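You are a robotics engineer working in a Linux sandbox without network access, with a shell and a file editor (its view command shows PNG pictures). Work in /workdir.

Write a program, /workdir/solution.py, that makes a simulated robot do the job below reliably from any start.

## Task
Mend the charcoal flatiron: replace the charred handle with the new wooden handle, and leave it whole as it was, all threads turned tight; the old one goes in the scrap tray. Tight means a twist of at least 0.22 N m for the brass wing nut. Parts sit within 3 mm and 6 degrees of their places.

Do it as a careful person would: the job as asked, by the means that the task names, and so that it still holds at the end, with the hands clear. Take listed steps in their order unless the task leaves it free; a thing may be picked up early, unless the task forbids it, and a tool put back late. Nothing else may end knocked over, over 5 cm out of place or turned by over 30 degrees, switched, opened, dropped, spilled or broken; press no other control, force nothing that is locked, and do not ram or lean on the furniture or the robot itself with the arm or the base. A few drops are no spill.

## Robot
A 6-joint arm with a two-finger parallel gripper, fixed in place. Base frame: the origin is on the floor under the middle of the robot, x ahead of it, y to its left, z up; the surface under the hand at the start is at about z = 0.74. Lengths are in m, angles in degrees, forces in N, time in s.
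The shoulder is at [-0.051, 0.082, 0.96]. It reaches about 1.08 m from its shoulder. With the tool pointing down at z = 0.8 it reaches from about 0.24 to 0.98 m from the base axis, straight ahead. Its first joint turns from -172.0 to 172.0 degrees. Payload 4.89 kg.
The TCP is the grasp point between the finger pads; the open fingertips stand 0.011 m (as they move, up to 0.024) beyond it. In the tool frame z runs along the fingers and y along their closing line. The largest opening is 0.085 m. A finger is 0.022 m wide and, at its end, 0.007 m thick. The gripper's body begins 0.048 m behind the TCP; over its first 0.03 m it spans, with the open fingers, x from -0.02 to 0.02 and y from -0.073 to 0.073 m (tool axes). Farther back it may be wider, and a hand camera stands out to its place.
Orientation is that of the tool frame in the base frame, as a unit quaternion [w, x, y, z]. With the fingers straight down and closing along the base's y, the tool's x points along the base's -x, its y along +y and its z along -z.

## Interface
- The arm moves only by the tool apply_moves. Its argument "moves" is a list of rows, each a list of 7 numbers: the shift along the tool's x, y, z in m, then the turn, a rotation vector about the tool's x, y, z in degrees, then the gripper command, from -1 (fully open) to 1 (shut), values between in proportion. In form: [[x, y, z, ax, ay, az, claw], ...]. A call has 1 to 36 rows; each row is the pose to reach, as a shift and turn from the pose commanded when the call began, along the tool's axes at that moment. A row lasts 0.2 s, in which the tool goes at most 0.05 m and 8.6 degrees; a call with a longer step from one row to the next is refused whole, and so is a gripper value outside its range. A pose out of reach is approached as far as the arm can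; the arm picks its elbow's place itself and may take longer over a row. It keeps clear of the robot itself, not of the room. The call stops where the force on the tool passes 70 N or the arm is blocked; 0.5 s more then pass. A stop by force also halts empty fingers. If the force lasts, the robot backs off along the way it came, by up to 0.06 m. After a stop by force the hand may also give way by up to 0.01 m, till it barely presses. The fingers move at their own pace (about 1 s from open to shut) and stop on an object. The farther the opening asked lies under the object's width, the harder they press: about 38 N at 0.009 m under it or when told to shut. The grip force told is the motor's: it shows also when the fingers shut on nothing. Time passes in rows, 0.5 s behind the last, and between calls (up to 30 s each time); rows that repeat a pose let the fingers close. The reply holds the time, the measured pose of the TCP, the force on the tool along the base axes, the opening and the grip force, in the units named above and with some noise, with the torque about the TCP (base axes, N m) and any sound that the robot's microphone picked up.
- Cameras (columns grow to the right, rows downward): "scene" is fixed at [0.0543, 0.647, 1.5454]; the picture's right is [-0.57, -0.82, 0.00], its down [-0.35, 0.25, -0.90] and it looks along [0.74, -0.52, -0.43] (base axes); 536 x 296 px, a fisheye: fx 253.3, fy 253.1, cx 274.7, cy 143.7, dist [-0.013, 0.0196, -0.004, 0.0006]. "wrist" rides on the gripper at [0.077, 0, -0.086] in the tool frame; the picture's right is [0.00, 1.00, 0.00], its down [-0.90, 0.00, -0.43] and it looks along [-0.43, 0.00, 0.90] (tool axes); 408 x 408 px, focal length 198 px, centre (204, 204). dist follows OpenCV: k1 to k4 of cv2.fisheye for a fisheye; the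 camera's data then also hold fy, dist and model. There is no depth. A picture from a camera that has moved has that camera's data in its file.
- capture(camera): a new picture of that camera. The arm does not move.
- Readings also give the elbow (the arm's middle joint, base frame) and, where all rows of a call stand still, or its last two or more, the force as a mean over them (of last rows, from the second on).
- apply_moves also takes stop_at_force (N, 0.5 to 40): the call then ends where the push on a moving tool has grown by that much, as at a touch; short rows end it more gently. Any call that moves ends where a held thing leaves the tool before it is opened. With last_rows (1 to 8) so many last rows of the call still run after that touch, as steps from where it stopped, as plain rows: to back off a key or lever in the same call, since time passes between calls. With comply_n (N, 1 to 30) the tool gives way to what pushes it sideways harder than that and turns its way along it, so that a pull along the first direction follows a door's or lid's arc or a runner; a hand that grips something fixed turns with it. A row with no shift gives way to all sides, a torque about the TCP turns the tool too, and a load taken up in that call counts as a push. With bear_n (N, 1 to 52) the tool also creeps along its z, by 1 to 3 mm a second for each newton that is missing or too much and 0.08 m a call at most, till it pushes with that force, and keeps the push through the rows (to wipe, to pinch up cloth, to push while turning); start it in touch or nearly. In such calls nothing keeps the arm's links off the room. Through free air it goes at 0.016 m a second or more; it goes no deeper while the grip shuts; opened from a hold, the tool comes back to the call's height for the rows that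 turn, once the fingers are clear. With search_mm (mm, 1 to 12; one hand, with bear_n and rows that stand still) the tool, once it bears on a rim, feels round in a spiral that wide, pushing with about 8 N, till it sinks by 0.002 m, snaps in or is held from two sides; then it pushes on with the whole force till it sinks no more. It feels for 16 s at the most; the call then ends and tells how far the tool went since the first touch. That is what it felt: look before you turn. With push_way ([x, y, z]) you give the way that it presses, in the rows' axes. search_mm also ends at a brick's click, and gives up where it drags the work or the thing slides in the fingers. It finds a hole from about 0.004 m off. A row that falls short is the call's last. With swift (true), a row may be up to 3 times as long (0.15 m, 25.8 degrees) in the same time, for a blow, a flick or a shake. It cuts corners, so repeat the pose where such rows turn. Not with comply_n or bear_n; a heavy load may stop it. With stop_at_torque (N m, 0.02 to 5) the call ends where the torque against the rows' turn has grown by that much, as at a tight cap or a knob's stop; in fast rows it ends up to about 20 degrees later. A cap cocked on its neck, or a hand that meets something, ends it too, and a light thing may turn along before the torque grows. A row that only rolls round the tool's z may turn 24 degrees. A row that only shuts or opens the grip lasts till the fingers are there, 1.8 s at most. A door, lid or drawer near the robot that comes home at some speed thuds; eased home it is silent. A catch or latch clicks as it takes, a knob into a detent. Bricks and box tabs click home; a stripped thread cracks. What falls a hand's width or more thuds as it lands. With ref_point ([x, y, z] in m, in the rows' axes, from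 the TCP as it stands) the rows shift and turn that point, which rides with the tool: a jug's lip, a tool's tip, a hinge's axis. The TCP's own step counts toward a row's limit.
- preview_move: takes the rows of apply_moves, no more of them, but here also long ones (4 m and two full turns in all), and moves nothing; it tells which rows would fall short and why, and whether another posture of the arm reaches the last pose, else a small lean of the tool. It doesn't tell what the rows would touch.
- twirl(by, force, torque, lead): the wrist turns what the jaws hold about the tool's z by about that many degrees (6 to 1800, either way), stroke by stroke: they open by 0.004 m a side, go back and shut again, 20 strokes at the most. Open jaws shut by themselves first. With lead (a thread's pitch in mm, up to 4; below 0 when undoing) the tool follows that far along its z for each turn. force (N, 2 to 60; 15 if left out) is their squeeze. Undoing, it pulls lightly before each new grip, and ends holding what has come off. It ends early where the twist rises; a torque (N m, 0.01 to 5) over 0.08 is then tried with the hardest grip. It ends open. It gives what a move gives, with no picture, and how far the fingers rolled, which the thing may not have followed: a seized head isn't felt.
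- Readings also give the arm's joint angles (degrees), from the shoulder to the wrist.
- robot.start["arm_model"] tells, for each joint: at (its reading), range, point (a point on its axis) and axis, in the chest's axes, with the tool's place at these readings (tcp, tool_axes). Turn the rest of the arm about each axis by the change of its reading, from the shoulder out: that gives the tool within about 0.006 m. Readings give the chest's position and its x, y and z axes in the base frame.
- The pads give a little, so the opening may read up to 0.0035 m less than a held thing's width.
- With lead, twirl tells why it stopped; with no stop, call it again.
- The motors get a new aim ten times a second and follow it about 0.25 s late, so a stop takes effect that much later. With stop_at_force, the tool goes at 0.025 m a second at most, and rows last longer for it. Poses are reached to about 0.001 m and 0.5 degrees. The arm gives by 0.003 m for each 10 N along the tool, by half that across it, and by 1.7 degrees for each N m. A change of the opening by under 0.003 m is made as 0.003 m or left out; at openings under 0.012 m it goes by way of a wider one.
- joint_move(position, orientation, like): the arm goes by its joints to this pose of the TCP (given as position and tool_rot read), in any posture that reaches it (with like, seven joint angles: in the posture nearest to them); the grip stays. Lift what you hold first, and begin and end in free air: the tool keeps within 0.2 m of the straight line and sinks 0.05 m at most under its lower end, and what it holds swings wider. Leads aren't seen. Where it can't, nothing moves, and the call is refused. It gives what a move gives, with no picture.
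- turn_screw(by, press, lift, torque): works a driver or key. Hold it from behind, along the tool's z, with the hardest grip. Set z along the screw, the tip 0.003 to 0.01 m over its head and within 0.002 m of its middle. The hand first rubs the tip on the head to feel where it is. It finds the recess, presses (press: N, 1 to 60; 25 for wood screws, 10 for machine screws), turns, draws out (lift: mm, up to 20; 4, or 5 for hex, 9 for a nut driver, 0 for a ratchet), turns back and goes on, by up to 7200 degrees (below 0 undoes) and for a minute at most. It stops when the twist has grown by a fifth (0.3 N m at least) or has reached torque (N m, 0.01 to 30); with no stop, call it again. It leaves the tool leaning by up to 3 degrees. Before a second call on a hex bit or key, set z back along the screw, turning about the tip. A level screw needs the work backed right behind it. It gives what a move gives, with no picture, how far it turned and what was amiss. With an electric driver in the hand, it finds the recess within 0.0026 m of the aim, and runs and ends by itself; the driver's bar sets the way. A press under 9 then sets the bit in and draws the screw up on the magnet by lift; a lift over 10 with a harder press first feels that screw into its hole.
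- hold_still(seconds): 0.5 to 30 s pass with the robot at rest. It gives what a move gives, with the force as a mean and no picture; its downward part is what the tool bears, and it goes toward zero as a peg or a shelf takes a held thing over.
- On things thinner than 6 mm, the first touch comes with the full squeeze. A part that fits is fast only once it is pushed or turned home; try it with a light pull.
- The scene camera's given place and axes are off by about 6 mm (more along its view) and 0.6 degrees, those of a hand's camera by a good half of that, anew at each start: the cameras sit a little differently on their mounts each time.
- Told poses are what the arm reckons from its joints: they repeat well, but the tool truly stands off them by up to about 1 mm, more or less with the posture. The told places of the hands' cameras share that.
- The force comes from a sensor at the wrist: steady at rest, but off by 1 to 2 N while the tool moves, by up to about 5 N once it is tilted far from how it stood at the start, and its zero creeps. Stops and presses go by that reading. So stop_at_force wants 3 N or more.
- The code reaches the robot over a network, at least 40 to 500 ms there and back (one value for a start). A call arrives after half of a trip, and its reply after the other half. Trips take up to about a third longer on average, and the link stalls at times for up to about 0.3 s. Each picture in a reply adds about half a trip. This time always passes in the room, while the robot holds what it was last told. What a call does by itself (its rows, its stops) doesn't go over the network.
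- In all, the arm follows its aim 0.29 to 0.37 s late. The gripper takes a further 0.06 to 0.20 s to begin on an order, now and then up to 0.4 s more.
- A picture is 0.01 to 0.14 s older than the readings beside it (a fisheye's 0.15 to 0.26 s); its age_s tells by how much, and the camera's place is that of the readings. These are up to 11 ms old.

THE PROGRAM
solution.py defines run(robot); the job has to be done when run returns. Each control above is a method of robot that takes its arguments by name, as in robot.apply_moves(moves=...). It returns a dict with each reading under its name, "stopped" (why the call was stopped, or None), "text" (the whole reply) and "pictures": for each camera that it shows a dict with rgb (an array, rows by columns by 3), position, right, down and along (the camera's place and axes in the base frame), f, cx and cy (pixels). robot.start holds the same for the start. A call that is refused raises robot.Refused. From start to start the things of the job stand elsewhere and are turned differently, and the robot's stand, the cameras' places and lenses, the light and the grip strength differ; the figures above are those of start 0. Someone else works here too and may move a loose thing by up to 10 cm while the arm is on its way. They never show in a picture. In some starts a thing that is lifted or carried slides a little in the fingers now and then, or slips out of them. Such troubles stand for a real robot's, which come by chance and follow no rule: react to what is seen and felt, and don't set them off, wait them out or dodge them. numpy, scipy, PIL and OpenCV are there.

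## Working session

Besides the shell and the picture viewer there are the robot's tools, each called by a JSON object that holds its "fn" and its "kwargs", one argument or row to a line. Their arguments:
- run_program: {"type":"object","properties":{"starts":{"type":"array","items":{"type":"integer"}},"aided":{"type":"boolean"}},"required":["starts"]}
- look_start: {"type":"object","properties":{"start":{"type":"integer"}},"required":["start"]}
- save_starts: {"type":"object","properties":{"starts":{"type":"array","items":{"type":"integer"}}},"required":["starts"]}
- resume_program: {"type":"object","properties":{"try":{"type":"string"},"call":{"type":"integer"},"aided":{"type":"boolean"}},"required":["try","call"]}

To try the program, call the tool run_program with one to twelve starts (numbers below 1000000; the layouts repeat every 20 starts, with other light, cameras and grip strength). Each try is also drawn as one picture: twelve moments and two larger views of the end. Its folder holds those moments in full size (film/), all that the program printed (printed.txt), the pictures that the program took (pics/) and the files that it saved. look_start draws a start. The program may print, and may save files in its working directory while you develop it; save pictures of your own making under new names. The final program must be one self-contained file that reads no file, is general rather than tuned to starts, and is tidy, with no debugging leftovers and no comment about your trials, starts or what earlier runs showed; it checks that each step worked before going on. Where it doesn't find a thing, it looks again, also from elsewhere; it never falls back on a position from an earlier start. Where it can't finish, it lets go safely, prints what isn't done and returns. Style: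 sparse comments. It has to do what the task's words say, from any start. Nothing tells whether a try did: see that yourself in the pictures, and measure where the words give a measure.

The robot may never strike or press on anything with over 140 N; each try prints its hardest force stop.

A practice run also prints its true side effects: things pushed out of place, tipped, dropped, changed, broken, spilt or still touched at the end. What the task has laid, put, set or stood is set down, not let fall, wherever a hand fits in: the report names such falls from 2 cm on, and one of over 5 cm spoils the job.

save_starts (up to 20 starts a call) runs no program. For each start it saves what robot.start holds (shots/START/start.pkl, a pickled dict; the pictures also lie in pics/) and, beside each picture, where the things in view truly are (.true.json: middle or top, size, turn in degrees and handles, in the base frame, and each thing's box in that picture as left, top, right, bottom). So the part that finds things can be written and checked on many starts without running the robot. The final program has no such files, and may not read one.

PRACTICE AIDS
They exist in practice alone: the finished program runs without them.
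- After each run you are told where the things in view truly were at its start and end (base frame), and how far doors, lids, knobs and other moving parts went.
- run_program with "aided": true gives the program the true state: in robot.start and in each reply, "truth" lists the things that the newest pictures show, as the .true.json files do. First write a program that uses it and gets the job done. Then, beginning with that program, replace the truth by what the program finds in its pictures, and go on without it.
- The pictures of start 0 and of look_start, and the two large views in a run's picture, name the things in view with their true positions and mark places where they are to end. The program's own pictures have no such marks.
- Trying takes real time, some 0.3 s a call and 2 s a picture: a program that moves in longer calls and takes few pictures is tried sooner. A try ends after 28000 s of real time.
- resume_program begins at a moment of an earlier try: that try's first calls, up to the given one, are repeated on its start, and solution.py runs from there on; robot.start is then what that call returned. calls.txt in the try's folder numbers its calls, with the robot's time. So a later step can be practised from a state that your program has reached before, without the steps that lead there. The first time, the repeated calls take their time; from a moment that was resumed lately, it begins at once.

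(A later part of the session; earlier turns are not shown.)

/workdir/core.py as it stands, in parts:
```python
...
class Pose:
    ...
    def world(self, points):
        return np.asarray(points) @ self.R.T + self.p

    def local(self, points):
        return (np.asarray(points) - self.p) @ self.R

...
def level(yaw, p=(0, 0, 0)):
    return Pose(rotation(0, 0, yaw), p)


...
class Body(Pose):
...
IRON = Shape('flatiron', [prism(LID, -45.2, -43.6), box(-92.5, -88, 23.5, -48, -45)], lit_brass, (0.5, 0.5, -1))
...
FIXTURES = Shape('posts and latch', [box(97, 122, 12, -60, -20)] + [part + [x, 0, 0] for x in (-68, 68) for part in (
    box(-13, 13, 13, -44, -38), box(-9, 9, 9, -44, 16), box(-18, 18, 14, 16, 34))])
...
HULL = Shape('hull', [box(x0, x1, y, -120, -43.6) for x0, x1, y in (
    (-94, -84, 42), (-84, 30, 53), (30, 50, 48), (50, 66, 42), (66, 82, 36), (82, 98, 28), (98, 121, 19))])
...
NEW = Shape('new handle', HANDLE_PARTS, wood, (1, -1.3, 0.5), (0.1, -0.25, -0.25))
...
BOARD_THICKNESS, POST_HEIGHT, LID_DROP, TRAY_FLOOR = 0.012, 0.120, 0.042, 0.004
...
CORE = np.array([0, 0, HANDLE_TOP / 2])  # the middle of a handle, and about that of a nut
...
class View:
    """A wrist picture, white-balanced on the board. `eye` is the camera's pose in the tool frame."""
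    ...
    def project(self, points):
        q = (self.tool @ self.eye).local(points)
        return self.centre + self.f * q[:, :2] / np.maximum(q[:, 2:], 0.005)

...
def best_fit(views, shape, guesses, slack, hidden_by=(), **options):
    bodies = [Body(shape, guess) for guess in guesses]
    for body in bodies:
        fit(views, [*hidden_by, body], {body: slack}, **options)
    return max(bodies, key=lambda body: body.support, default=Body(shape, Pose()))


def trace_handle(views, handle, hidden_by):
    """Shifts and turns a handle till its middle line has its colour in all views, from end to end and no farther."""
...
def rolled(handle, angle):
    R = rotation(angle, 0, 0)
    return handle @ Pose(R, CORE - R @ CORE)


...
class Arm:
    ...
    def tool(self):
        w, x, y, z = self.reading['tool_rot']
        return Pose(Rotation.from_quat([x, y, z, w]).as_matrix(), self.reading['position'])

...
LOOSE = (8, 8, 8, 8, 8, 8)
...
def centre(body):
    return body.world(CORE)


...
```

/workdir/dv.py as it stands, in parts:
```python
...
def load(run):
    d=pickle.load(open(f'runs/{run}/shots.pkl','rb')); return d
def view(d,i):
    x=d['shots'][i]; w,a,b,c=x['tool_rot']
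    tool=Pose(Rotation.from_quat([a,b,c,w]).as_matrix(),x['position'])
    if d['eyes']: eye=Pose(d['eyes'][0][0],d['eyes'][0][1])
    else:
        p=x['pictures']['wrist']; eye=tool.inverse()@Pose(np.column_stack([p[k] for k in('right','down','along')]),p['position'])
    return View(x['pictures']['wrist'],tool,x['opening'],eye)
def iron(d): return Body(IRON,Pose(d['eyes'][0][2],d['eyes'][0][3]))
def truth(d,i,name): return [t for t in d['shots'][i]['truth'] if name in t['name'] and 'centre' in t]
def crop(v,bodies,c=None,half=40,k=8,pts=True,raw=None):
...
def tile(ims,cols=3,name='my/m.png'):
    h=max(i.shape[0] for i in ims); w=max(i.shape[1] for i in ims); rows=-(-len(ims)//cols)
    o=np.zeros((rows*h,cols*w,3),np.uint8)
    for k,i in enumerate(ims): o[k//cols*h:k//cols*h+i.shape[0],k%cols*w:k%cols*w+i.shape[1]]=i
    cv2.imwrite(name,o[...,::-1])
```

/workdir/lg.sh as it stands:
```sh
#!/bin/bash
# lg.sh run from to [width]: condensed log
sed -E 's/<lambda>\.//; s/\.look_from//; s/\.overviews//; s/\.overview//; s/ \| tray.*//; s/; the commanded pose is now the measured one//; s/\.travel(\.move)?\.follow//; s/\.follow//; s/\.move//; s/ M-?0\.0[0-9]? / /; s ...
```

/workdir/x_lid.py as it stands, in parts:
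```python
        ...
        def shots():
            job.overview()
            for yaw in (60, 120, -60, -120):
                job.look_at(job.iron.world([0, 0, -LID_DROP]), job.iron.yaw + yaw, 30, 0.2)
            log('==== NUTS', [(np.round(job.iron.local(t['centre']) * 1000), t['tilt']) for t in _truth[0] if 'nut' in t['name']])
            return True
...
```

```bash
cd /workdir; for r in 61 62 64; do echo == $r; n=$(grep -n "==== DROP" runs/022_start$r/log.txt | tail -1 | cut -d: -f1); ./lg.sh 022_start$r $n $((n+110)) 160 "fit|DROP|SHOT|MISHAP" | head -42; done
```

```text
== 61
170:==== DROP [86. -37. 95.]
175: fit new handle p[279.1 -415.1 742.3] y-165.3 t3.0 s0.61 TRUE d[0.5 -0.2 2.5] y-164.0 t0
176: fit new handle p[279.1 -415.1 742.3] y-165.3 t3.0 s0.61 TRUE d[0.5 -0.2 2.5] y-164.0 t0
178:#162 SHOT 35 find_handle.examine_handle.look_at.look
180:#165 SHOT 36 find_handle.examine_handle.look_at.look
181: fit new handle p[280.4 -418.5 745. ] y-164.4 t3.0 s0.35 TRUE d[2.3 -3. 5.3] y-164.0 t0
184:#169 SHOT 37 find_handle.look
185: fit new handle p[278.5 -415. 743. ] y-164.3 t1.0 s0.72 TRUE d[0.5 -0.2 3.3] y-164.0 t0
186: fit new handle p[278.4 -415.1 743.3] y-164.3 t1.3 s0.70 TRUE d[0.5 -0.3 3.6] y-164.0 t0
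188:#172 SHOT 38 find_handle.look
189: fit new handle p[281.8 -419. 750.9] y-165.2 t0.0 s0.00
191:#175 SHOT 39 find_handle.look
192: fit new handle p[281.8 -419. 750.9] y-165.2 t0.0 s0.00
194:#178 SHOT 40 find_handle.look
195: fit new handle p[284.6 -417.1 750. ] y-163.9 t1.6 s0.68 TRUE d[6.9 -2. 10.3] y-164.0 t0
196: fit new handle p[322.5 -407.4 752.4] y-164.4 t1.5 s0.64 TRUE d[44.2 7.5 12.7] y-164.0 t0
198:#181 SHOT 41 find_handle.examine_handle.look_at.look
200:#184 SHOT 42 find_handle.examine_handle.look_at.look
201: fit new handle p[278.4 -414.1 739. ] y-164.3 t1.4 s0.43 TRUE d[0.4 1.1 -0.7] y-164.0 t0
204:#188 SHOT 43 find_handle.look
205: fit new handle p[281.1 -412.5 746. ] y-164.6 t3.8 s0.59 TRUE d[2.8 1.8 6.2] y-164.0 t0
206: fit new handle p[284.5 -411.8 744.5] y-165.3 t9.5 s0.61 TRUE d[5. 2.5 4.7] y-164.0 t0
208:#191 SHOT 44 find_handle.look
209: fit new handle p[278.5 -414.7 742.8] y-164.8 t5.0 s0.79 TRUE d[1. 1.1 3.1] y-164.0 t0
210: fit new handle p[278.5 -414.7 743. ] y-164.8 t5.0 s0.79 TRUE d[1. 1.1 3.3] y-164.0 t0
216: fit new handle p[279.2 -415.1 743.1] y-165.6 t4.0 s0.60 TRUE d[0.5 -0. 3.4] y-164.0 t0
217: fit new handle p[279.2 -415.1 743.1] y-165.6 t4.0 s0.60 TRUE d[0.5 -0. 3.4] y-164.0 t0
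219:#198 SHOT 46 find_handle.examine_handle.look_at.look
221:#201 SHOT 47 find_handle.examine_handle.look_at.look
222: fit new handle p[280.2 -419.1 744.7] y-164.4 t6.8 s0.33 TRUE d[1.9 -2.9 4.9] y-164.0 t0
225:#205 SHOT 48 find_handle.look
226: fit new handle p[279.2 -416. 744. ] y-164.2 t1.1 s0.75 TRUE d[1.4 -1.1 4.3] y-164.0 t0
227: fit new handle p[278.8 -416.3 745.2] y-164.1 t1.9 s0.75 TRUE d[1.2 -1.4 5.5] y-164.0 t0
229:#208 SHOT 49 find_handle.look
230: fit new handle p[281.7 -418.7 750.9] y-165.1 t0.0 s0.00
232:#211 SHOT 50 find_handle.look
233: fit new handle p[281.7 -418.7 750.9] y-165.1 t0.0 s0.00
235:#214 SHOT 51 find_handle.look
236: fit new handle p[284. -417.7 750. ] y-164.1 t2.0 s0.68 TRUE d[6.2 -2.3 10.3] y-164.0 t0
237: fit new handle p[311.9 -411.3 753. ] y-165.1 t1.4 s0.63 TRUE d[33.6 3.8 13.3] y-164.0 t0
239:#217 SHOT 52 find_handle.examine_handle.look_at.look
241:#220 SHOT 53 find_handle.examine_handle.look_at.look
== 62
282:==== DROP [65. 36. 95.]
287: fit new handle p[221.1 639.7 751.9] y-177.1 t0.9 s0.33 TRUE d[-89. 9.6 -77.8] y10.0 t0
288: fit new handle p[221.1 639.7 751.9] y-177.1 t0.9 s0.33 TRUE d[-89. 9.6 -77.8] y10.0 t0
289: fit new handle p[326.1 623.7 861.8] y-171.5 t11.4 s0.45 TRUE d[16.1 -8.3 31.9] y10.0 t0
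290: fit new handle p[309.7 632.2 826.8] y-168.2 t5.3 s0.73 TRUE d[0.6 1.8 -2.9] y10.0 t0
294:#261 SHOT 48 find_handle.examine_handle.look_at.look
298:#266 SHOT 49 find_handle.examine_handle.look_at.look
299: fit new handle p[309.7 630.8 829.6] y-170.1 t2.0 s0.62 TRUE d[-0.2 0.4 -0.1] y10.0 t0
302:#270 SHOT 50 find_handle.examine_handle.look_at.look
304:#273 SHOT 51 find_handle.examine_handle.look_at.look
305: fit new handle p[309.7 630.6 830.3] y-170.2 t2.3 s0.64 TRUE d[-0.2 0.2 0.6] y10.0 t0
308:#277 SHOT 52 find_handle.examine_handle.look_at.look
311:#281 SHOT 53 find_handle.examine_handle.look_at.look
312: fit new handle p[237.3 649.9 842.8] y161.1 t33.5 s0.23 TRUE d[-72.2 13.3 11.4] y9.0 t0
314:#284 SHOT 54 find_handle.look
315: fit new handle p[224.8 637.4 752.1] y-173.4 t1.2 s0.12 TRUE d[-85.1 6.2 -77.6] y8.0 t0
316: fit new handle p[302.4 623.9 868.6] y-172.1 t5.4 s0.47 TRUE d[-7.9 -8. 38.8] y8.0 t0
317: fit new handle p[309.2 632.3 829. ] y-171.8 t3.6 s0.74 TRUE d[-0.8 0.7 -0.7] y8.0 t0
320:#288 SHOT 55 find_handle.examine_handle.look_at.look
322:#291 SHOT 56 find_handle.examine_handle.look_at.look
323: fit new handle p[310.1 628.6 832.2] y-173.6 t3.4 s0.58 TRUE d[-0.3 -2. 2.5] y8.0 t0
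325:#294 SHOT 57 find_handle.look
326: fit new handle p[222. 639.5 752.1] y-174.8 t0.0 s0.00
327: fit new handle p[276.4 606.4 755.8] y2.5 t5.0 s0.26 TRUE d[-32.8 -25. -73.9] y8.0 t0
328: fit new handle p[309.1 643.1 874.5] y-166.9 t17.6 s0.43 TRUE d[-3.8 13.3 44.3] y8.0 t0
329: fit new handle p[309. 631.2 828.3] y-172.6 t3.0 s0.63 TRUE d[-0.5 -0. -1.4] y8.0 t0
332:#298 SHOT 58 find_handle.examine_handle.look_at.look
334:#301 SHOT 59 find_handle.examine_handle.look_at.look
335: fit new handle p[310.8 623. 837.2] y-176.7 t25.5 s0.48 TRUE d[-0.8 -3.9 6.5] y8.0 t0
338:#305 SHOT 60 find_handle.examine_handle.look_at.look
341:#309 SHOT 61 find_handle.examine_handle.look_at.look
342: fit new handle p[384.7 516.4 750.2] y-1.0 t93.7 s0.42 TRUE d[75.6 -121.9 -92.4] y8.0 t13
345:#313 SHOT 62 find_handle.look
346: fit new handle p[220.9 644.2 752.7] y-167.5 t1.1 s0.48 TRUE d[-88.3 14.3 -77. ] y14.0 t0
347: fit new handle p[213. 611.4 758.4] y-170.6 t2.1 s0.38 TRUE d[-96.2 -18.9 -71.3] y14.0 t0
348: fit new handle p[365.4 642.1 866.5] y-163.1 t8.5 s0.39 TRUE d[56. 13.5 36.6] y14.0 t0
349: fit new handle p[310.9 630.3 832.8] y-165.2 t2.3 s0.56 TRUE d[2. -0.1 3.1] y14.0 t0
352:#317 SHOT 63 find_handle.examine_handle.look_at.look
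354:#320 SHOT 64 find_handle.examine_handle.look_at.look
355: fit new handle p[311.4 626.1 838.1] y-165.8 t46.9 s0.32 TRUE d[0.4 3.4 5.2] y14.0 t0
357:#323 SHOT 65 find_handle.look
358: fit new handle p[221.7 641.2 752.7] y-170.4 t1.7 s0.58 TRUE d[-87.6 11.2 -77. ] y14.0 t0
== 64
194:==== DROP [61. -60. 95.]
199: fit new handle p[408.3 773.9 749. ] y-150.7 t4.6 s0.59 TRUE d[6.1 7.8 -2.7] y26.0 t180
200: fit new handle p[408.3 773.9 749. ] y-150.7 t4.6 s0.59 TRUE d[6.1 7.8 -2.7] y26.0 t180
201: fit new handle p[416.3 702. 857.8] y-158.4 t28.6 s0.24 TRUE d[11.4 -59.5 104.8] y26.0 t180
202: fit new handle p[375.2 708.3 821.6] y-145.3 t10.1 s0.38 TRUE d[-26.2 -56.9 69.7] y26.0 t180
205:#181 SHOT 36 find_handle.examine_handle.look_at.look
209:#186 SHOT 37 find_handle.examine_handle.look_at.look
210: fit new handle p[407.1 760.7 763.5] y-154.1 t73.2 s0.71 TRUE d[-0.2 3.6 4.5] y26.0 t180
214:#191 SHOT 38 stand_on_end.free_handle.take.look
215: fit new handle p[407.3 760.2 763.6] y-154.2 t73.2 s0.42 TRUE d[0. 3.1 4.6] y26.0 t180
222: fit new handle p[407.4 780.5 745. ] y-148.1 t6.9 s0.47 TRUE d[5. 15.6 -6.8] y26.0 t180
223: fit new handle p[407.4 780.5 745. ] y-148.1 t6.9 s0.47 TRUE d[5. 15.6 -6.8] y26.0 t180
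224: fit new handle p[402.5 694. 859.7] y-146.7 t42.2 s0.28 TRUE d[-3.6 -65.9 105.3] y26.0 t180
225: fit new handle p[375.6 705.7 823. ] y-145.4 t7.2 s0.29 TRUE d[-26.4 -59.4 71.3] y26.0 t180
228:#200 SHOT 40 find_handle.examine_handle.look_at.look
232:#205 SHOT 41 find_handle.examine_handle.look_at.look
233: fit new handle p[406.9 760.4 763.6] y-154.3 t72.5 s0.69 TRUE d[-0.4 3.3 4.7] y26.0 t180
237:#210 SHOT 42 stand_on_end.free_handle.take.look
238: fit new handle p[407. 759.5 763.6] y-154.4 t72.5 s0.32 TRUE d[-0.2 2.4 4.7] y26.0 t180
245: fit new handle p[406.2 771.7 749.7] y-150.6 t4.4 s0.71 TRUE d[3.9 5.5 -2. ] y26.0 t180
246: fit new handle p[406.2 771.7 749.7] y-150.6 t4.4 s0.71 TRUE d[3.9 5.5 -2. ] y26.0 t180
247: fit new handle p[393.3 688. 861.1] y-147.7 t26.0 s0.19 TRUE d[-11.6 -74. 108.4] y26.0 t180
248: fit new handle p[375.5 706.1 825.7] y-145.6 t8.0 s0.29 TRUE d[-26.1 -59.9 73.9] y26.0 t180
251:#219 SHOT 44 find_handle.examine_handle.look_at.look
255:#224 SHOT 45 find_handle.examine_handle.look_at.look
256: fit new handle p[406.7 760.4 763.1] y-154.2 t72.7 s0.71 TRUE d[-0.6 3.3 4.2] y26.0 t180
261:#230 SHOT 46 stand_on_end.free_handle.take.look
262: fit new handle p[408. 758.3 763.2] y-152.6 t72.7 s0.34 TRUE d[0.4 1. 4.3] y26.0 t180
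269: fit new handle p[406.5 781.1 746. ] y-150.2 t7.7 s0.57 TRUE d[4.6 14.4 -5.8] y26.0 t180
270: fit new handle p[406.5 781.1 746. ] y-150.2 t7.7 s0.57 TRUE d[4.6 14.4 -5.8] y26.0 t180
271: fit new handle p[401.3 694.5 858.2] y-145.4 t44.4 s0.36 TRUE d[-4.8 -65. 103.5] y26.0 t180
272: fit new handle p[376.2 707.4 821.7] y-145.9 t9.3 s0.32 TRUE d[-26.2 -57. 69.9] y26.0 t180
275:#239 SHOT 48 find_handle.examine_handle.look_at.look
279:#244 SHOT 49 find_handle.examine_handle.look_at.look
280: fit new handle p[407.2 760.4 763.3] y-154.2 t72.7 s0.72 TRUE d[-0.1 3.3 4.3] y26.0 t180
284:#249 SHOT 50 stand_on_end.free_handle.take.look
285: fit new handle p[407.2 759.1 763.5] y-153.6 t72.7 s0.27 TRUE d[-0.2 1.9 4.5] y26.0 t180
292: fit new handle p[408.2 773.7 748.9] y-150.0 t5.0 s0.61 TRUE d[6.1 7.6 -2.8] y26.0 t180
293: fit new handle p[408.2 773.7 748.9] y-150.0 t5.0 s0.61 TRUE d[6.1 7.6 -2.8] y26.0 t180
294: fit new handle p[394.3 689.3 860.5] y-148.3 t38.9 s0.29 TRUE d[-11.8 -71. 106.5] y26.0 t180
295: fit new handle p[376.4 706.4 823.1] y-145.9 t7.2 s0.34 TRUE d[-25.7 -58.7 71.3] y26.0 t180
298:#258 SHOT 52 find_handle.examine_handle.look_at.look
```

```bash
cd /workdir && cat > v1.py <<'E'
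from dv import *
ims=[]
for r,ii in (('022_start61',(35,36,37)),('022_start62',(48,49,50)),('022_start64',(36,37,38))):
    d=load(r)
    for i in ii: ims.append(np.clip(view(d,i).rgb,0,255).astype(np.uint8))
tile(ims)
E
python3 v1.py
```

```text
(no output)
```

View /workdir/my/m.png

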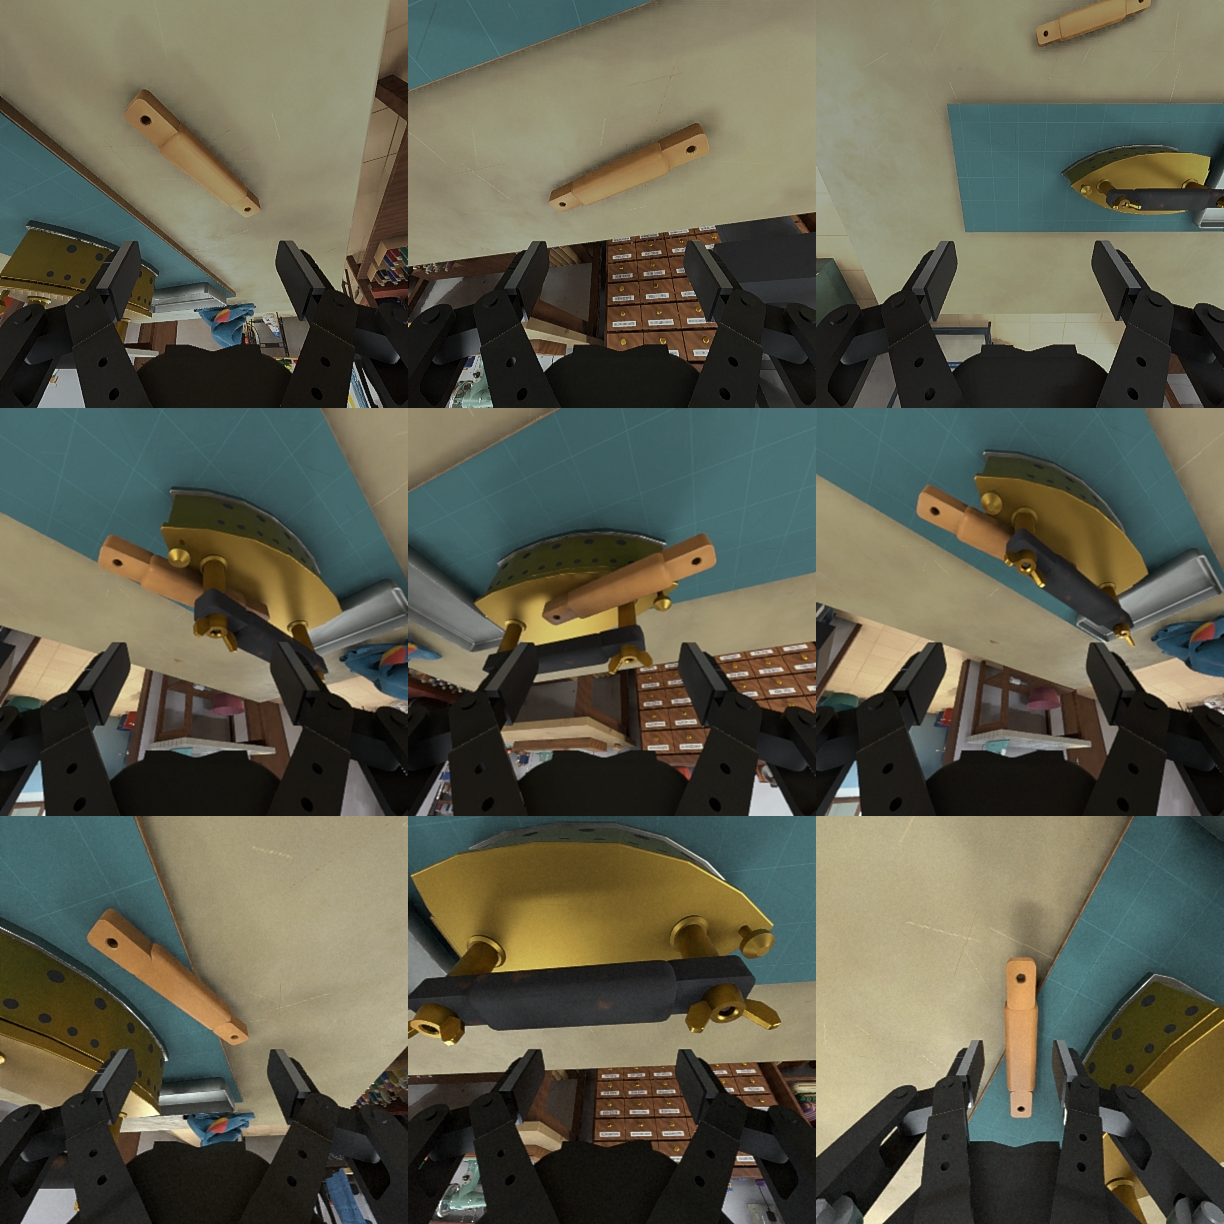

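```bash
cd /workdir && cat > v2.py <<'E'
from dv import *
d=load('022_start61'); vs=[view(d,i) for i in (35,36)]
T=truth(d,35,'new')[0]; print(T)
g=Body(NEW,level(-165.2,[.2818,-.419,.7509]))
tr=trace_handle(vs,g,[]); print('traced',(tr.world(CORE)-T['centre'])*1000,tr.yaw)
t=Pose(level(-164).R,np.array(T['centre'])-CORE)
ims=[]
for p in (tr,t):
    b=best_fit(vs,NEW,[rolled(p,a) for a in range(0,360,45)],LOOSE); print(b.support,(centre(b)-T['centre'])*1000,b.tilt)
    ims+=[crop(v,[b],half=100,k=3) for v in vs]
tile(ims,2)
E
python3 v2.py; n=$(grep -n "==== DROP" runs/022_start62/log.txt | tail -1 | cut -d: -f1); ./lg.sh 022_start62 $n $((n+66)) 130 " p\[.* j" | head -50
```

```text
{'name': 'new wooden handle', 'centre': [0.278, -0.415, 0.75], 'size': [0.162, 0.028, 0.021], 'yaw': -164.0, 'tilt': 0, 'foot_top_z': [0.74, 0.761]}
traced [ -0.75014429   5.08187936 -11.53768542] -161.19242897108532
0.33886255924170616 [ 0.48487356  2.46720778 -8.67348413] 47.746068343754956
0.5622119815668203 [ 0.5077979   0.90038838 -0.60480195] 1.0951337257397775
283:#254 t479 find_handle.survey p[376.6 625.1 1040.2] y90.3 l0.4 j-38 F[-0.5 -0.6 0.2] o84.9 g0
291:#257 t485 examine_handle.look_at p[334.7 639.3 989.7] y16.9 l13.1 j41 F[-0.8 0.1 -0.1] o84.9 g0
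292:#258 t488 examine_handle.look_at p[297.5 651.2 943.4] y-49.6 l25.1 j118 F[-0.5 -1.5 -0.2] o84.9 g0
293:#259 t489 examine_handle.look_at p[297.5 651.2 922.6] y-49.6 l25.2 j118 F[-0.8 -1.3 -0.4] o84.9 g0
295:#262 t491 examine_handle.look_at p[297.3 651.2 943.6] y-49.6 l25.0 j118 F[-0.7 -1.7 -0.3] o84.9 g0
296:#263 t495 examine_handle.look_at p[308.2 609.6 943.7] y70.2 l24.9 j-15 F[-1.5 0.8 0.4] o84.9 g0
297:#264 t496 examine_handle.look_at p[308.1 608.7 923.4] y70.2 l24.9 j-15 F[-1.2 0.5 0.1] o84.9 g0
300:#267 t498 examine_handle.look_at p[308.2 608.7 943.2] y70.2 l24.9 j-15 F[-1.4 1.2 -0.4] o84.9 g0
301:#268 t502 examine_handle.look_at p[312.4 639.4 965.2] y-50.0 l25.3 j117 F[-1. -1.6 -0.1] o84.9 g0
303:#271 t508 examine_handle.look_at p[323.1 597.3 965.5] y70.5 l25.4 j-17 F[-1.1 0.9 0. ] o84.9 g0
306:#274 t513 examine_handle.look_at p[199.8 652.1 865. ] y-34.9 l24.9 j111 F[-0.7 -1.5 0.1] o84.9 g0
307:#275 t514 examine_handle.look_at p[199.9 652. 845.7] y-34.9 l24.9 j111 F[-1. -0.8 0. ] o84.9 g0
309:#278 t516 examine_handle.look_at p[200.6 652.2 865.5] y-34.9 l24.8 j111 F[-1.1 -1.2 -0.5] o84.9 g0
310:#279 t520 examine_handle.look_at p[213. 616.2 845.4] y65.4 l25.4 j-2 F[-1.3 1. 0.1] M-0.1 o84.9 g0
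313:#282 t524 find_handle p[176.9 624.5 1040.4] y90.1 l0.2 j-23 F[-0.2 -0.9 -0.2] o84.9 g0
318:#285 t529 examine_handle.look_at p[236.8 634. 1000.4] y17.0 l12.9 j49 F[-0.7 0.2 0.1] o84.9 g0
319:#286 t532 examine_handle.look_at p[291.6 642.3 965.1] y-49.7 l25.0 j118 F[-0.8 -1.7 0. ] o84.9 g0
321:#289 t537 examine_handle.look_at p[302.4 600.5 965.8] y70.4 l24.8 j-16 F[-1.3 0.8 0.3] o84.9 g0
324:#292 t541 find_handle p[225.6 765.2 1039.3] y90.2 l0.1 j-22 F[-0.4 -0.6 0.3] o84.9 g0
330:#295 t546 examine_handle.look_at p[261.7 711.4 1001.1] y16.7 l13.1 j50 F[-0.9 0.2 0.3] o84.9 g0
331:#296 t549 examine_handle.look_at p[294.3 663.3 966.2] y-49.7 l25.2 j119 F[-0.6 -1.4 -0.1] o84.9 g0
333:#299 t554 examine_handle.look_at p[305.2 621.5 965.5] y70.3 l24.9 j-14 F[-1.5 1.1 0.7] o84.9 g0
336:#302 t560 examine_handle.look_at p[233.9 640.3 933.7] y-44.7 l25.1 j118 F[-0.5 -1.1 0.1] o84.9 g0
337:#303 t561 examine_handle.look_at p[234. 639.9 873.7] y-44.7 l25.1 j118 F[-0.4 -1. -0.2] o84.9 g0
339:#306 t564 examine_handle.look_at p[234. 640.2 933.9] y-44.8 l24.9 j118 F[-0.5 -1.4 -0.4] o84.9 g0
340:#307 t568 examine_handle.look_at p[260.2 582.2 845.5] y54.9 l25.3 j4 F[-1.5 1.1 0.4] o84.9 g0
343:#310 t572 find_handle p[319.6 520.8 987.1] y73.3 l12.1 j-25 F[-0.2 -0.3 -0.2] o84.9 g0
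344:#311 t575 find_handle p[498.9 721. 1039.1] y90.3 l0.4 j-41 F[0. -0.6 0.5] o84.9 g0
```

View /workdir/my/m.png

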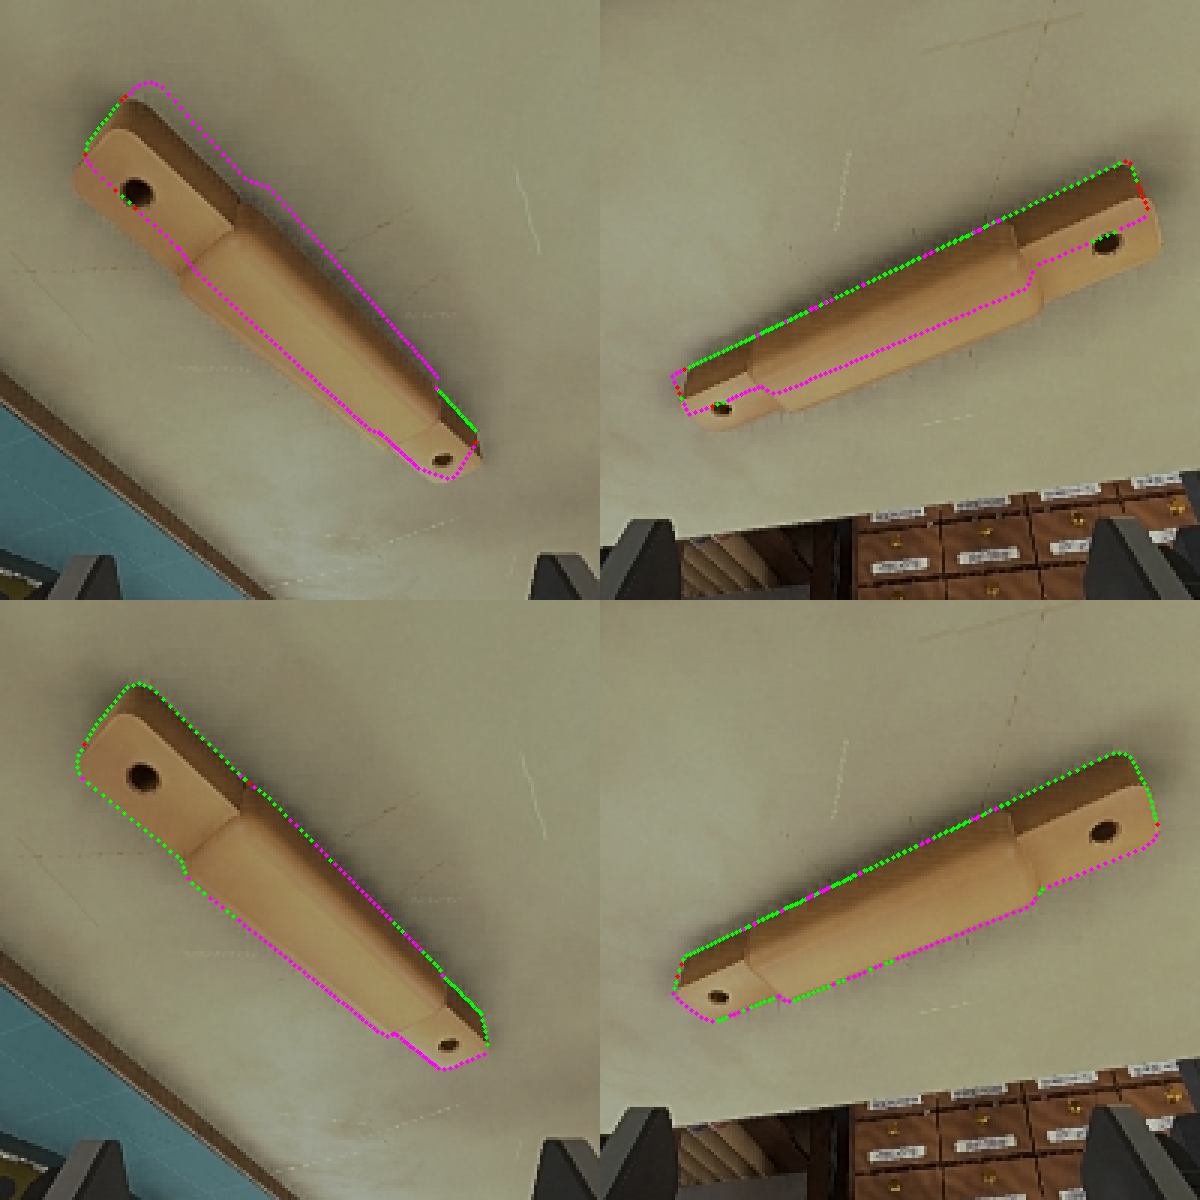

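```bash
cd /workdir && cat > t_exam.py <<'E'
from dv import *
import glob,sys,os
cases=[]
for r in sorted(glob.glob('runs/0*')):
    if not os.path.exists(r+'/shots.pkl') or int(r[5:8])<12: continue
    d=load(r[5:])
    if not isinstance(d,dict) or not d.get('eyes'): continue
    S=d['shots']; i=0; last=None
    while i<len(S)-1:
        if 'examine_handle' in S[i].get('tag','') and 'examine_handle' in S[i+1]['tag'] and 'scrap' not in S[i]['tag'] and S[i].get('truth'):
            T=truth(d,i,'new') or truth(d,i+1,'new'); vs=[view(d,i),view(d,i+1)]
            if T:
                t=T[0]; px=vs[0].project(np.array([t['centre']]))[0]
                if np.linalg.norm(px-204)<70 and (last is None or np.linalg.norm(np.subtract(t['centre'],last))>.005):
                    last=t['centre']; I=iron(d)
                    cases.append((r[5:],i,t,[dict(rgb=S[k]['pictures']['wrist']['rgb'],**{q:S[k]['pictures']['wrist'][q] for q in('f','cx','cy')}) for k in (i,i+1)],[(v.tool.R,v.tool.p,S[k]['opening']) for v,k in zip(vs,(i,i+1))],d['eyes'][0]))
            i+=2
        else: i+=1
pickle.dump(cases,open('exam.pkl','wb')); print(len(cases))
for c in cases: print(c[0],c[1],np.round(Pose(c[5][2],c[5][3]).local(c[2]['centre'])*1000).astype(int),c[2]['yaw'],c[2]['tilt'],end=' | ')
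E
python3 t_exam.py
```

```text
125
015_start1 9 [ 233   90 -109] -45.0 0 | 015_start1 13 [ 196  -49 -109] 111.0 0 | 015_start1 17 [ 138  227 -121] 157.0 0 | 015_start1 21 [ 142  -55 -109] 52.0 0 | 015_start1 25 [ 186  -10 -109] 15.0 180 | 015_start1 30 [200 -90 -38] -101.0 90 | 015_start10 8 [ 270  -47 -110] -55.0 0 | 015_start10 12 [ 207  -30 -110] 110.0 0 | 015_start10 16 [ 270  -31 -110] 113.0 0 | 015_start10 21 [  82  -47 -110] -149.0 180 | 015_start10 24 [ 220   58 -110] -137.0 180 | 015_start10 29 [ 250  187 -118] 127.0 176 | 015_start10 35 [ 247  -24 -110] -120.0 180 | 015_start10 40 [ 240   44 -110] 17.0 0 | 015_start10 44 [ 148    3 -106] -31.0 147 | 015_start12 8 [ 288   46 -110] -44.0 0 | 015_start12 12 [ 196   65 -110] 0.0 0 | 015_start12 16 [ 218   47 -110] -95.0 0 | 015_start12 20 [ 170  -56 -110] 112.0 0 | 015_start12 24 [  57 -108 -106] 58.0 90 | 015_start12 29 [ 225   43 -106] 91.0 90 | 015_start12 34 [248 109 -39] 75.0 90 | 015_start12 39 [ 224  109 -110] 0.0 0 | 015_start12 43 [  65   58 -110] 160.0 180 | 015_start12 46 [ 218   -3 -110] 155.0 180 | 015_start12 51 [249  77 -39] 76.0 90 | 015_start15 8 [ 230  -44 -109] 112.0 0 | 015_start15 12 [  56  120 -109] 75.0 0 | 015_start15 16 [ 209  -49 -109] 89.0 180 | 015_start15 21 [223 -90 -38] -12.0 90 | 015_start15 26 [ 247  -26 -109] 180.0 0 | 015_start15 30 [ 259   12 -109] 150.0 180 | 015_start15 35 [223 -90 -38] 168.0 90 | 015_start15 44 [ 223  -26 -109] 0.0 0 | 015_start15 48 [ 155  118 -109] 107.0 0 | 015_start15 52 [ 170 -146 -117] -89.0 90 | 015_start4 8 [ 281   61 -109] 1.0 0 | 015_start4 12 [ 232   86 -109] 2.0 180 | 015_start4 17 [298 111 -38] 64.0 90 | 015_start7 8 [ 180   96 -110] 76.0 0 | 015_start7 12 [ 179   77 -110] -26.0 0 | 015_start7 16 [ 197   34 -106] 178.0 90 | 015_start7 25 [249 109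 -39] 75.0 90 | 015_start7 30 [ 224  109 -110] 0.0 0 | 015_start7 34 [ 218  -34 -110] 179.0 0 | 015_start7 38 [ 231  -32 -110] -106.0 0 | 015_start9 8 [ 296  -34 -109] 137.0 0 | 015_start9 12 [ 183   23 -109] -61.0 0 | 015_start9 21 [ 110  -63 -109] -120.0 180 | 015_start9 26 [ 225   45 -109] -90.0 180 | 015_start9 31 [224  78 -38] 81.0 90 | 019_start40 25 [ 296  -31 -109] 159.0 0 | 019_start40 30 [-1 -1 11] -180.0 0 | 019_start41 25 [ 234   92 -109] -45.0 0 | 019_start41 30 [ 0  0 11] 0.0 0 | 019_start42 32 [ 277  -77 -110] -7.0 0 | 019_start42 37 [-1  0 10] 0.0 0 | 019_start43 32 [ 258 -102 -110] -125.0 0 | 019_start43 37 [ 0 -1 10] -180.0 0 | 019_start44 31 [ 282   62 -110] 1.0 0 | 019_start44 36 [ 0  0 10] 0.0 0 | 019_start45 25 [ 257   14 -109] -135.0 0 | 019_start45 30 [-1  0 11] 180.0 0 | 019_start47 29 [ 179   96 -110] 75.0 0 | 019_start47 34 [-1  0 10] 0.0 0 | 019_start48 31 [ 332  -48 -109] 39.0 11 | 019_start48 36 [ 0  0 11] 90.0 0 | 019_start49 62 [ 295  -33 -109] 137.0 0 | 019_start49 67 [-2  0 11] -180.0 0 | 022_start61 8 [ 233   92 -109] -45.0 0 | 022_start61 12 [ 104 -155 -113] -147.0 8 | 022_start61 22 [ 162   52 -109] -8.0 0 | 022_start61 27 [ 201   31 -109] 175.0 0 | 022_start61 31 [ 223   32 -109] -115.0 0 | 022_start61 35 [  99 -229 -121] -164.0 0 | 022_start62 8 [ 277  -77 -110] -7.0 0 | 022_start62 12 [ 229    5 -110] -180.0 0 | 022_start62 21 [ 224  110 -110] -180.0 0 | 022_start62 25 [ 132   35 -110] 150.0 180 | 022_start62 30 [222  79 -39] 81.0 90 | 022_start62 35 [ 247   44 -110] -90.0 0 | 022_start62 39 [ 131  -14 -110] -112.0 0 | 022_start62 44 [ 223   41 -110] -90.0 0 | 022_start62 48 [ 66  25 -32] 10.0 0 | 022_start63 8 [ 256 -103 -109] -125.0 0 | 022_start63 12 [ 130  258 -121] -28.0 0 | 022_start63 16 [ 178  -66 -109] 1.0 0 | 022_start63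 20 [ 149  -10 -109] 102.0 180 | 022_start63 25 [222  44 -38] 81.0 90 | 022_start63 30 [ 246   44 -109] -90.0 0 | 022_start63 34 [ 197   -2 -109] -92.0 0 | 022_start63 38 [ 161   38 -109] -34.0 0 | 022_start63 42 [  96  171 -113] 141.0 8 | 022_start63 46 [ 103  180 -113] 139.0 7 | 022_start63 50 [ 193   42 -109] 5.0 0 | 022_start64 8 [ 282   63 -111] 1.0 0 | 022_start64 12 [ 195  -36 -111] -121.0 180 | 022_start64 17 [223  75 -40] 75.0 90 | 022_start64 20 [ 225  174 -114] -92.0 6 | 022_start64 23 [ 223   77 -111] -90.0 0 | 022_start64 27 [ 112   45 -107] -7.0 90 | 022_start64 32 [ 162  211 -123] 48.0 0 | 022_start64 36 [  23 -110 -111] 26.0 180 | 022_start65 8 [ 258   15 -110] -135.0 0 | 022_start65 12 [ 227   25 -110] 96.0 0 | 022_start65 16 [  78   57 -106] -11.0 90 | 022_start65 19 [ 238   21 -106] -16.0 90 | 022_start65 24 [297 109 -39] -116.0 90 | 022_start65 29 [ 226  109 -110] 0.0 0 | 022_start65 33 [ 105  184 -114] -60.0 6 | 022_start65 37 [ 151  -68 -110] 1.0 0 | 022_start65 41 [ 122  -21 -106] 30.0 148 | 022_start65 47 [ 225   75 -110] -31.0 180 | 022_start65 52 [220  79 -39] -95.0 90 | 022_start71 8 [ 265  -44 -109] 50.0 0 | 022_start71 12 [ 118  -71 -109] -140.0 180 | 022_start71 17 [ 225  108 -109] 180.0 180 | 022_start71 22 [224 112 -38] -100.0 90 | 022_start71 27 [ 224   76 -109] 150.0 0 | 022_start71 31 [  93  -85 -109] -143.0 180 | 022_start71 36 [ 223  108 -109] -180.0 180 | 022_start71 40 [ 125   90 -109] 178.0 180 | 022_start71 45 [177 111 -38] 80.0 90 | 022_start71 50 [ 223   76 -109] -30.0 0 | 022_start71 54 [ 232   57 -109] -179.0 0 | 
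```

```bash
cd /workdir && cat > t_exam2.py <<'E'
from dv import *
import sys,time
cases=pickle.load(open('exam.pkl','rb'))
def setup(c):
    eye=Pose(c[5][0],c[5][1]); I=Body(IRON,Pose(c[5][2],c[5][3]))
    vs=[View(p,Pose(R,t),o,eye) for p,(R,t,o) in zip(c[3],c[4])]
    t=c[2]; rng=np.random.default_rng(c[1]); q=I.local(t['centre'])
    standing=t['foot_top_z'][1]-t['foot_top_z'][0]>.12
    z=I.p[2]+(0 if q[2]>0 else -LID_DROP if q[2]>-.036 else -.12)
    g=level(t['yaw']+rng.normal(0,3),[*(np.array(t['centre'][:2])+rng.normal(0,.003,2)+(z+.01-t['centre'][2])*np.array([0,.5])),z])
    return vs,I,t,Body(NEW,g),standing
def ev(name,**kw):
    out=[]; t0=time.time()
    for c in cases:
        vs,I,t,g,standing=setup(c)
        if standing: continue
        hid=lambda b:[Body(HULL,I),Body(FIXTURES,I)] if b.p[2]<I.p[2]-LID_DROP-.015 else []
        tr=trace_handle(vs,g,hid(g))
        b=best_fit(vs,NEW,[rolled(p,a) for p in (tr,g) for a in range(0,360,45)],LOOSE,hid(tr),**kw)
        e=np.linalg.norm(centre(b)-t['centre'])*1000; et=np.linalg.norm(tr.world(CORE)-t['centre'])*1000
        out.append((c[0],c[1],round(et,1),round(e,1),round(abs(b.tilt-t['tilt'])),round(b.support,2)))
    a=np.array([o[2:] for o in out]); print(name,'n',len(a),'trace med/90',np.percentile(a[:,0],[50,90]),'support pct',np.percentile(a[:,3],[5,10,25,50]).round(2),'cpu',round((time.time()-t0)/len(a),1))
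    print('   ',[o for o in out if o[3]>3 or o[4]>12 or o[5]<.68],flush=True)
if __name__=='__main__':
    if sys.argv[1]=='a': ev('base')
    if sys.argv[1]=='b':
        NEW.hues=np.float32([(1,-1.3,.5),(.1,-.25,-.25),(.4,0,-.9)]).T; ev('hue3')
E
(OMP_NUM_THREADS=1 python3 t_exam2.py a > a.txt & OMP_NUM_THREADS=1 python3 t_exam2.py b > b.txt; wait); sed 's/np.float64//g' a.txt b.txt
```

```text
base n 110 trace med/90 [4.   8.82] support pct [0.73 0.8  0.87 0.92] cpu 0.5
    [('015_start15', 52, (6.1), (2.6), 89, (0.5)), ('022_start61', 35, (12.6), (9.1), 48, (0.34)), ('022_start62', 48, (5.0), (0.5), 2, (0.62)), ('022_start64', 36, (3.0), (5.7), 107, (0.71))]
hue3 n 110 trace med/90 [4.   8.82] support pct [0.84 0.86 0.89 0.92] cpu 0.5
    [('022_start62', 48, (5.0), (0.5), 4, (0.6)), ('022_start64', 36, (3.0), (5.0), 107, (0.74))]
```

```bash
cd /workdir && for r in 66 70; do echo == $r; ./lg.sh 022_start$r 1 900 150 "DROP|fit wing|take|free|GOT" | grep -v "SHOT\|find_nut\|examine" | tail -34; done
```

```text
== 66
220:#208 t453 take_nut.let_go.jaws p[547.9 165.2 770.6] y-120.2 l67.9 j103 F[-0.3 -0.9 -0.2] o47.3 g0
235: fit wing nut p[553. 171.8 751.3] y132.1 t0.0 s0.82 TRUE d[0. -0.2 -0.4] y-49.0 t0
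236:#223 t484 take_nut.take p[557.5 180.1 819.9] y-43.3 l2.4 j49 F[-0.3 -0.3 -0.5] o47.3 g0
237:#224 t488 take_nut.take p[553.3 171.8 829.6] y-137.9 l0.1 j142 F[0. -0.5 -0.3] o47.3 g0
239: fit wing nut p[552.8 172.1 751.3] y132.1 t0.0 s0.81 TRUE d[-0.2 0.1 -0.4] y-49.0 t0
240:#227 t490 take_nut.take p[553.1 172.7 824.5] y-137.9 l0.1 j142 F[0.1 0.1 -0.6] o47.3 g0
241:#228 t494 take_nut.take p[552.6 172.7 779.4] y-137.9 l0.1 j142 F[-0.1 -0.5 0.5] o47.3 g0
242:#229 t495 take.jaws p[552.6 172.7 779.5] y-137.9 l0.1 j142 F[-0.1 -0.4 0.6] o35.7 g28
243:#230 t498 take.lift p[552.7 172.6 814.4] y-137.9 l0.1 j142 F[-0.1 -0.6 -0.6] o35.7 g28
245: fit wing nut p[553.4 173.2 787.7] y131.8 t1.2 s0.88 TRUE d[1.5 1.3 1. ] y-49.0 t0
247:==== GOT NUT 0.0357
250:==== DROP [168. -14. 95.]
263: fit wing nut p[500. 206.1 758.1] y168.7 t180.0 s0.78 TRUE d[0. 0.1 -0.2] y170.0 t180
264:#247 t530 take_nut.take p[505.6 213.4 805.1] y-22.2 l2.5 j33 F[0.3 -0.4 -0.4] o47.3 g0
265:#248 t533 take_nut.take p[499.8 205.8 812.2] y-101.3 l0.3 j110 F[-0.6 0.5 -0.2] o47.3 g0
267: fit wing nut p[500.1 206.9 758.1] y168.8 t180.0 s0.72 TRUE d[0.1 0.9 -0.2] y170.0 t180
268:#251 t535 take_nut.take p[500.4 207.1 807.3] y-101.2 l0.3 j110 F[-0.7 0. 0. ] o47.3 g0
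269:#252 t538 take_nut.take p[500.2 206.9 773.3] y-101.2 l0.3 j110 F[-1.6 0.5 1.8] o47.3 g0 stopped in row 11: force
284: fit wing nut p[499.8 206. 757.9] y169.6 t180.0 s0.74 TRUE d[-0.2 0. -0.4] y170.0 t180
285:#267 t567 take_nut.take p[499.9 206.1 812. ] y79.7 l0.1 j-71 F[-0.1 0.1 0.2] o47.3 g0
287: fit wing nut p[500.2 205.7 757.9] y169.5 t180.0 s0.77 TRUE d[0.2 -0.3 -0.4] y170.0 t180
288:#270 t570 take_nut.take p[500. 206.2 807. ] y79.7 l0.1 j-71 F[-0.9 0. 0.2] o47.3 g0
289:#271 t573 take_nut.take p[500.5 206.2 773.2] y79.7 l0.2 j-71 F[-1. 0.2 1.8] o47.3 g0 stopped in row 12: force
304: fit wing nut p[499.9 206.1 757.9] y168.7 t180.0 s0.69 TRUE d[-0.1 0.1 -0.4] y170.0 t180
305:#286 t602 free_nut.take p[500. 205.9 815.2] y0.2 l0.2 j9 F[-0.3 -0.2 -0.5] o56.5 g0
306:#287 t605 free_nut.take p[500.3 206.2 765.6] y0.2 l0.2 j9 F[0.3 0.1 0.3] o56.5 g0
307:#288 t608 take.jaws p[500.3 206.2 765.5] y0.2 l0.2 j9 F[0.2 -0.1 0.2] o15.1 g33
308:#289 t610 take.lift p[499.7 206.1 800.4] y0.2 l0.2 j9 F[-0.1 0.3 0. ] o15.1 g33
312:#293 t618 take_nut.set_down.touch p[555.6 176.8 777.4] y0.2 l0.2 j5 F[-0.6 0.2 2.9] o15.1 g33
313:#294 t619 take_nut.set_down.touch p[555.6 176.8 777.4] y0.2 l0.2 j5 F[0. 0.3 1.1] o15.1 g32 stopped in row 3: force
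314:#295 t621 take_nut.free_nut.touch.bear p[555.6 176.8 777.4] y0.2 l0.2 j5 F[-0.5 0.1 3. ] o15.1 g33
315:#296 t622 take_nut.set_down.let_go p[555.6 176.8 777.4] y0.2 l0.2 j5 F[-0.4 0.4 3.3] o15.1 g33
316:#297 t624 take_nut.free_nut.let_go.jaws p[555.8 176.9 776.4] y0.2 l0.2 j5 F[0.1 -0.2 0.8] o47.3 g0
317:#298 t626 take_nut.set_down.let_go p[554.9 176.9 836.8] y0.2 l0.2 j5 F[0.3 -0.4 -0.8] o47.3 g0
== 70
212:#200 t479 take_nut.free_nut.touch.bear p[254.9 545. 783.7] y90.5 l0.7 j-34 F[0.2 -0.4 4. ] o13.3 g34
213:#201 t480 take_nut.set_down.let_go p[254.9 545. 783.7] y90.5 l0.7 j-34 F[0.2 -0.7 3.9] o13.3 g35
214:#202 t483 take_nut.free_nut.let_go.jaws p[254.7 545.2 782.8] y90.5 l0.2 j-34 F[0.2 -0.3 1.8] o47.4 g0
215:#203 t485 take_nut.set_down.let_go p[254.8 545. 843. ] y90.5 l0.3 j-34 F[0. -0.7 1.1] o47.4 g0
228: fit wing nut p[256.3 546.2 762.7] y-104.6 t121.0 s0.59 TRUE d[0.6 -0.8 -1.1] y82.0 t97
229:#216 t515 take_nut.take p[248.1 548. 823.9] y-14.8 l0.1 j72 F[-0.2 -0.1 0.6] o47.4 g0
231: fit wing nut p[255. 546.6 762.7] y-105.8 t121.0 s0.48 TRUE d[-0.6 -0.2 -1.1] y82.0 t97
232:#219 t518 take_nut.take p[247.1 549.4 818.4] y-15.7 l0.1 j74 F[0. -0.2 0.5] o47.4 g0
233:#220 t522 take_nut.take p[247.1 549.7 774.1] y-15.7 l0.1 j74 F[0.7 -0.3 0.9] o47.4 g0
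234:#221 t524 take.jaws p[247.1 549.5 775. ] y-15.7 l0.1 j74 F[0.1 -0.4 3.1] o35.2 g28
235:#222 t526 take.lift p[246.7 549.4 809.3] y-15.7 l0.1 j74 F[-0.5 0.4 0.6] o35.2 g27
240:#227 t540 take_nut.touch.bear p[260.3 531.8 770.6] y-59.7 l68.0 j90 F[-4. -2.3 6.5] M-0.53 o34.8 g26
242:#229 t543 take_nut.let_go.jaws p[260.3 531.6 770.6] y-59.6 l67.8 j90 F[-3.9 -2. 4.7] M-0.5 o47.4 g0
257: fit wing nut p[258. 539.4 751.3] y15.6 t0.0 s0.86 TRUE d[-0. -0.6 -0.4] y16.0 t0
258:#244 t577 take_nut.take p[258.5 539.5 829.8] y105.8 l0.2 j-50 F[-0.4 0. 0.5] o47.4 g0
260: fit wing nut p[258.5 539.5 751.3] y16.7 t0.0 s0.78 TRUE d[0.5 -0.5 -0.4] y16.0 t0
261:#247 t581 take_nut.take p[258.3 539.6 824.8] y106.3 l0.2 j-50 F[0.4 -0.2 1.1] o47.4 g0
262:#248 t584 take_nut.take p[258.9 539.8 779.6] y106.3 l0.2 j-50 F[-0.1 0.5 1. ] o47.4 g0
263:#249 t586 take.jaws p[259.1 539.9 779.7] y106.8 l0.2 j-51 F[0. 0.3 1.5] o35.5 g29
264:#250 t589 take.lift p[259. 539.8 815. ] y106.8 l0.2 j-51 F[-0.1 -0.1 -0.3] o35.5 g29
266: fit wing nut p[259.2 539.4 786.6] y16.6 t1.6 s0.89 TRUE d[1.3 -0.8 -0.1] y16.0 t0
268:==== GOT NUT 0.0355
271:==== DROP [85. 24. 95.]
284: fit wing nut p[260.5 552.4 751.4] y175.8 t0.0 s0.68 TRUE d[0.5 -0.6 -0.3] y175.0 t0
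285:#267 t626 take_nut.take p[256. 562.3 860.9] y7.8 l2.6 j51 F[-0.5 0.9 0.7] o47.4 g0
286:#268 t630 take_nut.take p[260.7 552.5 830.2] y-94.3 l0.3 j151 F[-0.7 0.4 0.4] o47.4 g0
288: fit wing nut p[259.8 553.1 751.3] y175.9 t0.0 s0.71 TRUE d[-0.2 0.1 -0.4] y175.0 t0
289:#271 t633 take_nut.take p[260.6 553.8 825. ] y-94.2 l0.1 j151 F[1. 0.1 0.8] o47.4 g0
290:#272 t636 take_nut.take p[260. 553.5 779.7] y-94.2 l0.1 j151 F[-0.4 -0.5 1.4] o47.4 g0
291:#273 t639 take.jaws p[260.1 553.5 779.9] y-94.3 l0.3 j151 F[-0.1 -0.4 1.6] o35.5 g29
292:#274 t641 take.lift p[260.1 553.5 814.6] y-94.2 l0.3 j151 F[-0.6 -0.7 0. ] o35.5 g28
294: fit wing nut p[259.9 553.7 787.6] y175.4 t1.2 s0.86 TRUE d[-0.1 0.9 -0.1] y175.0 t0
296:==== GOT NUT 0.0355
300:==== DROP [212. 11. 95.]
```

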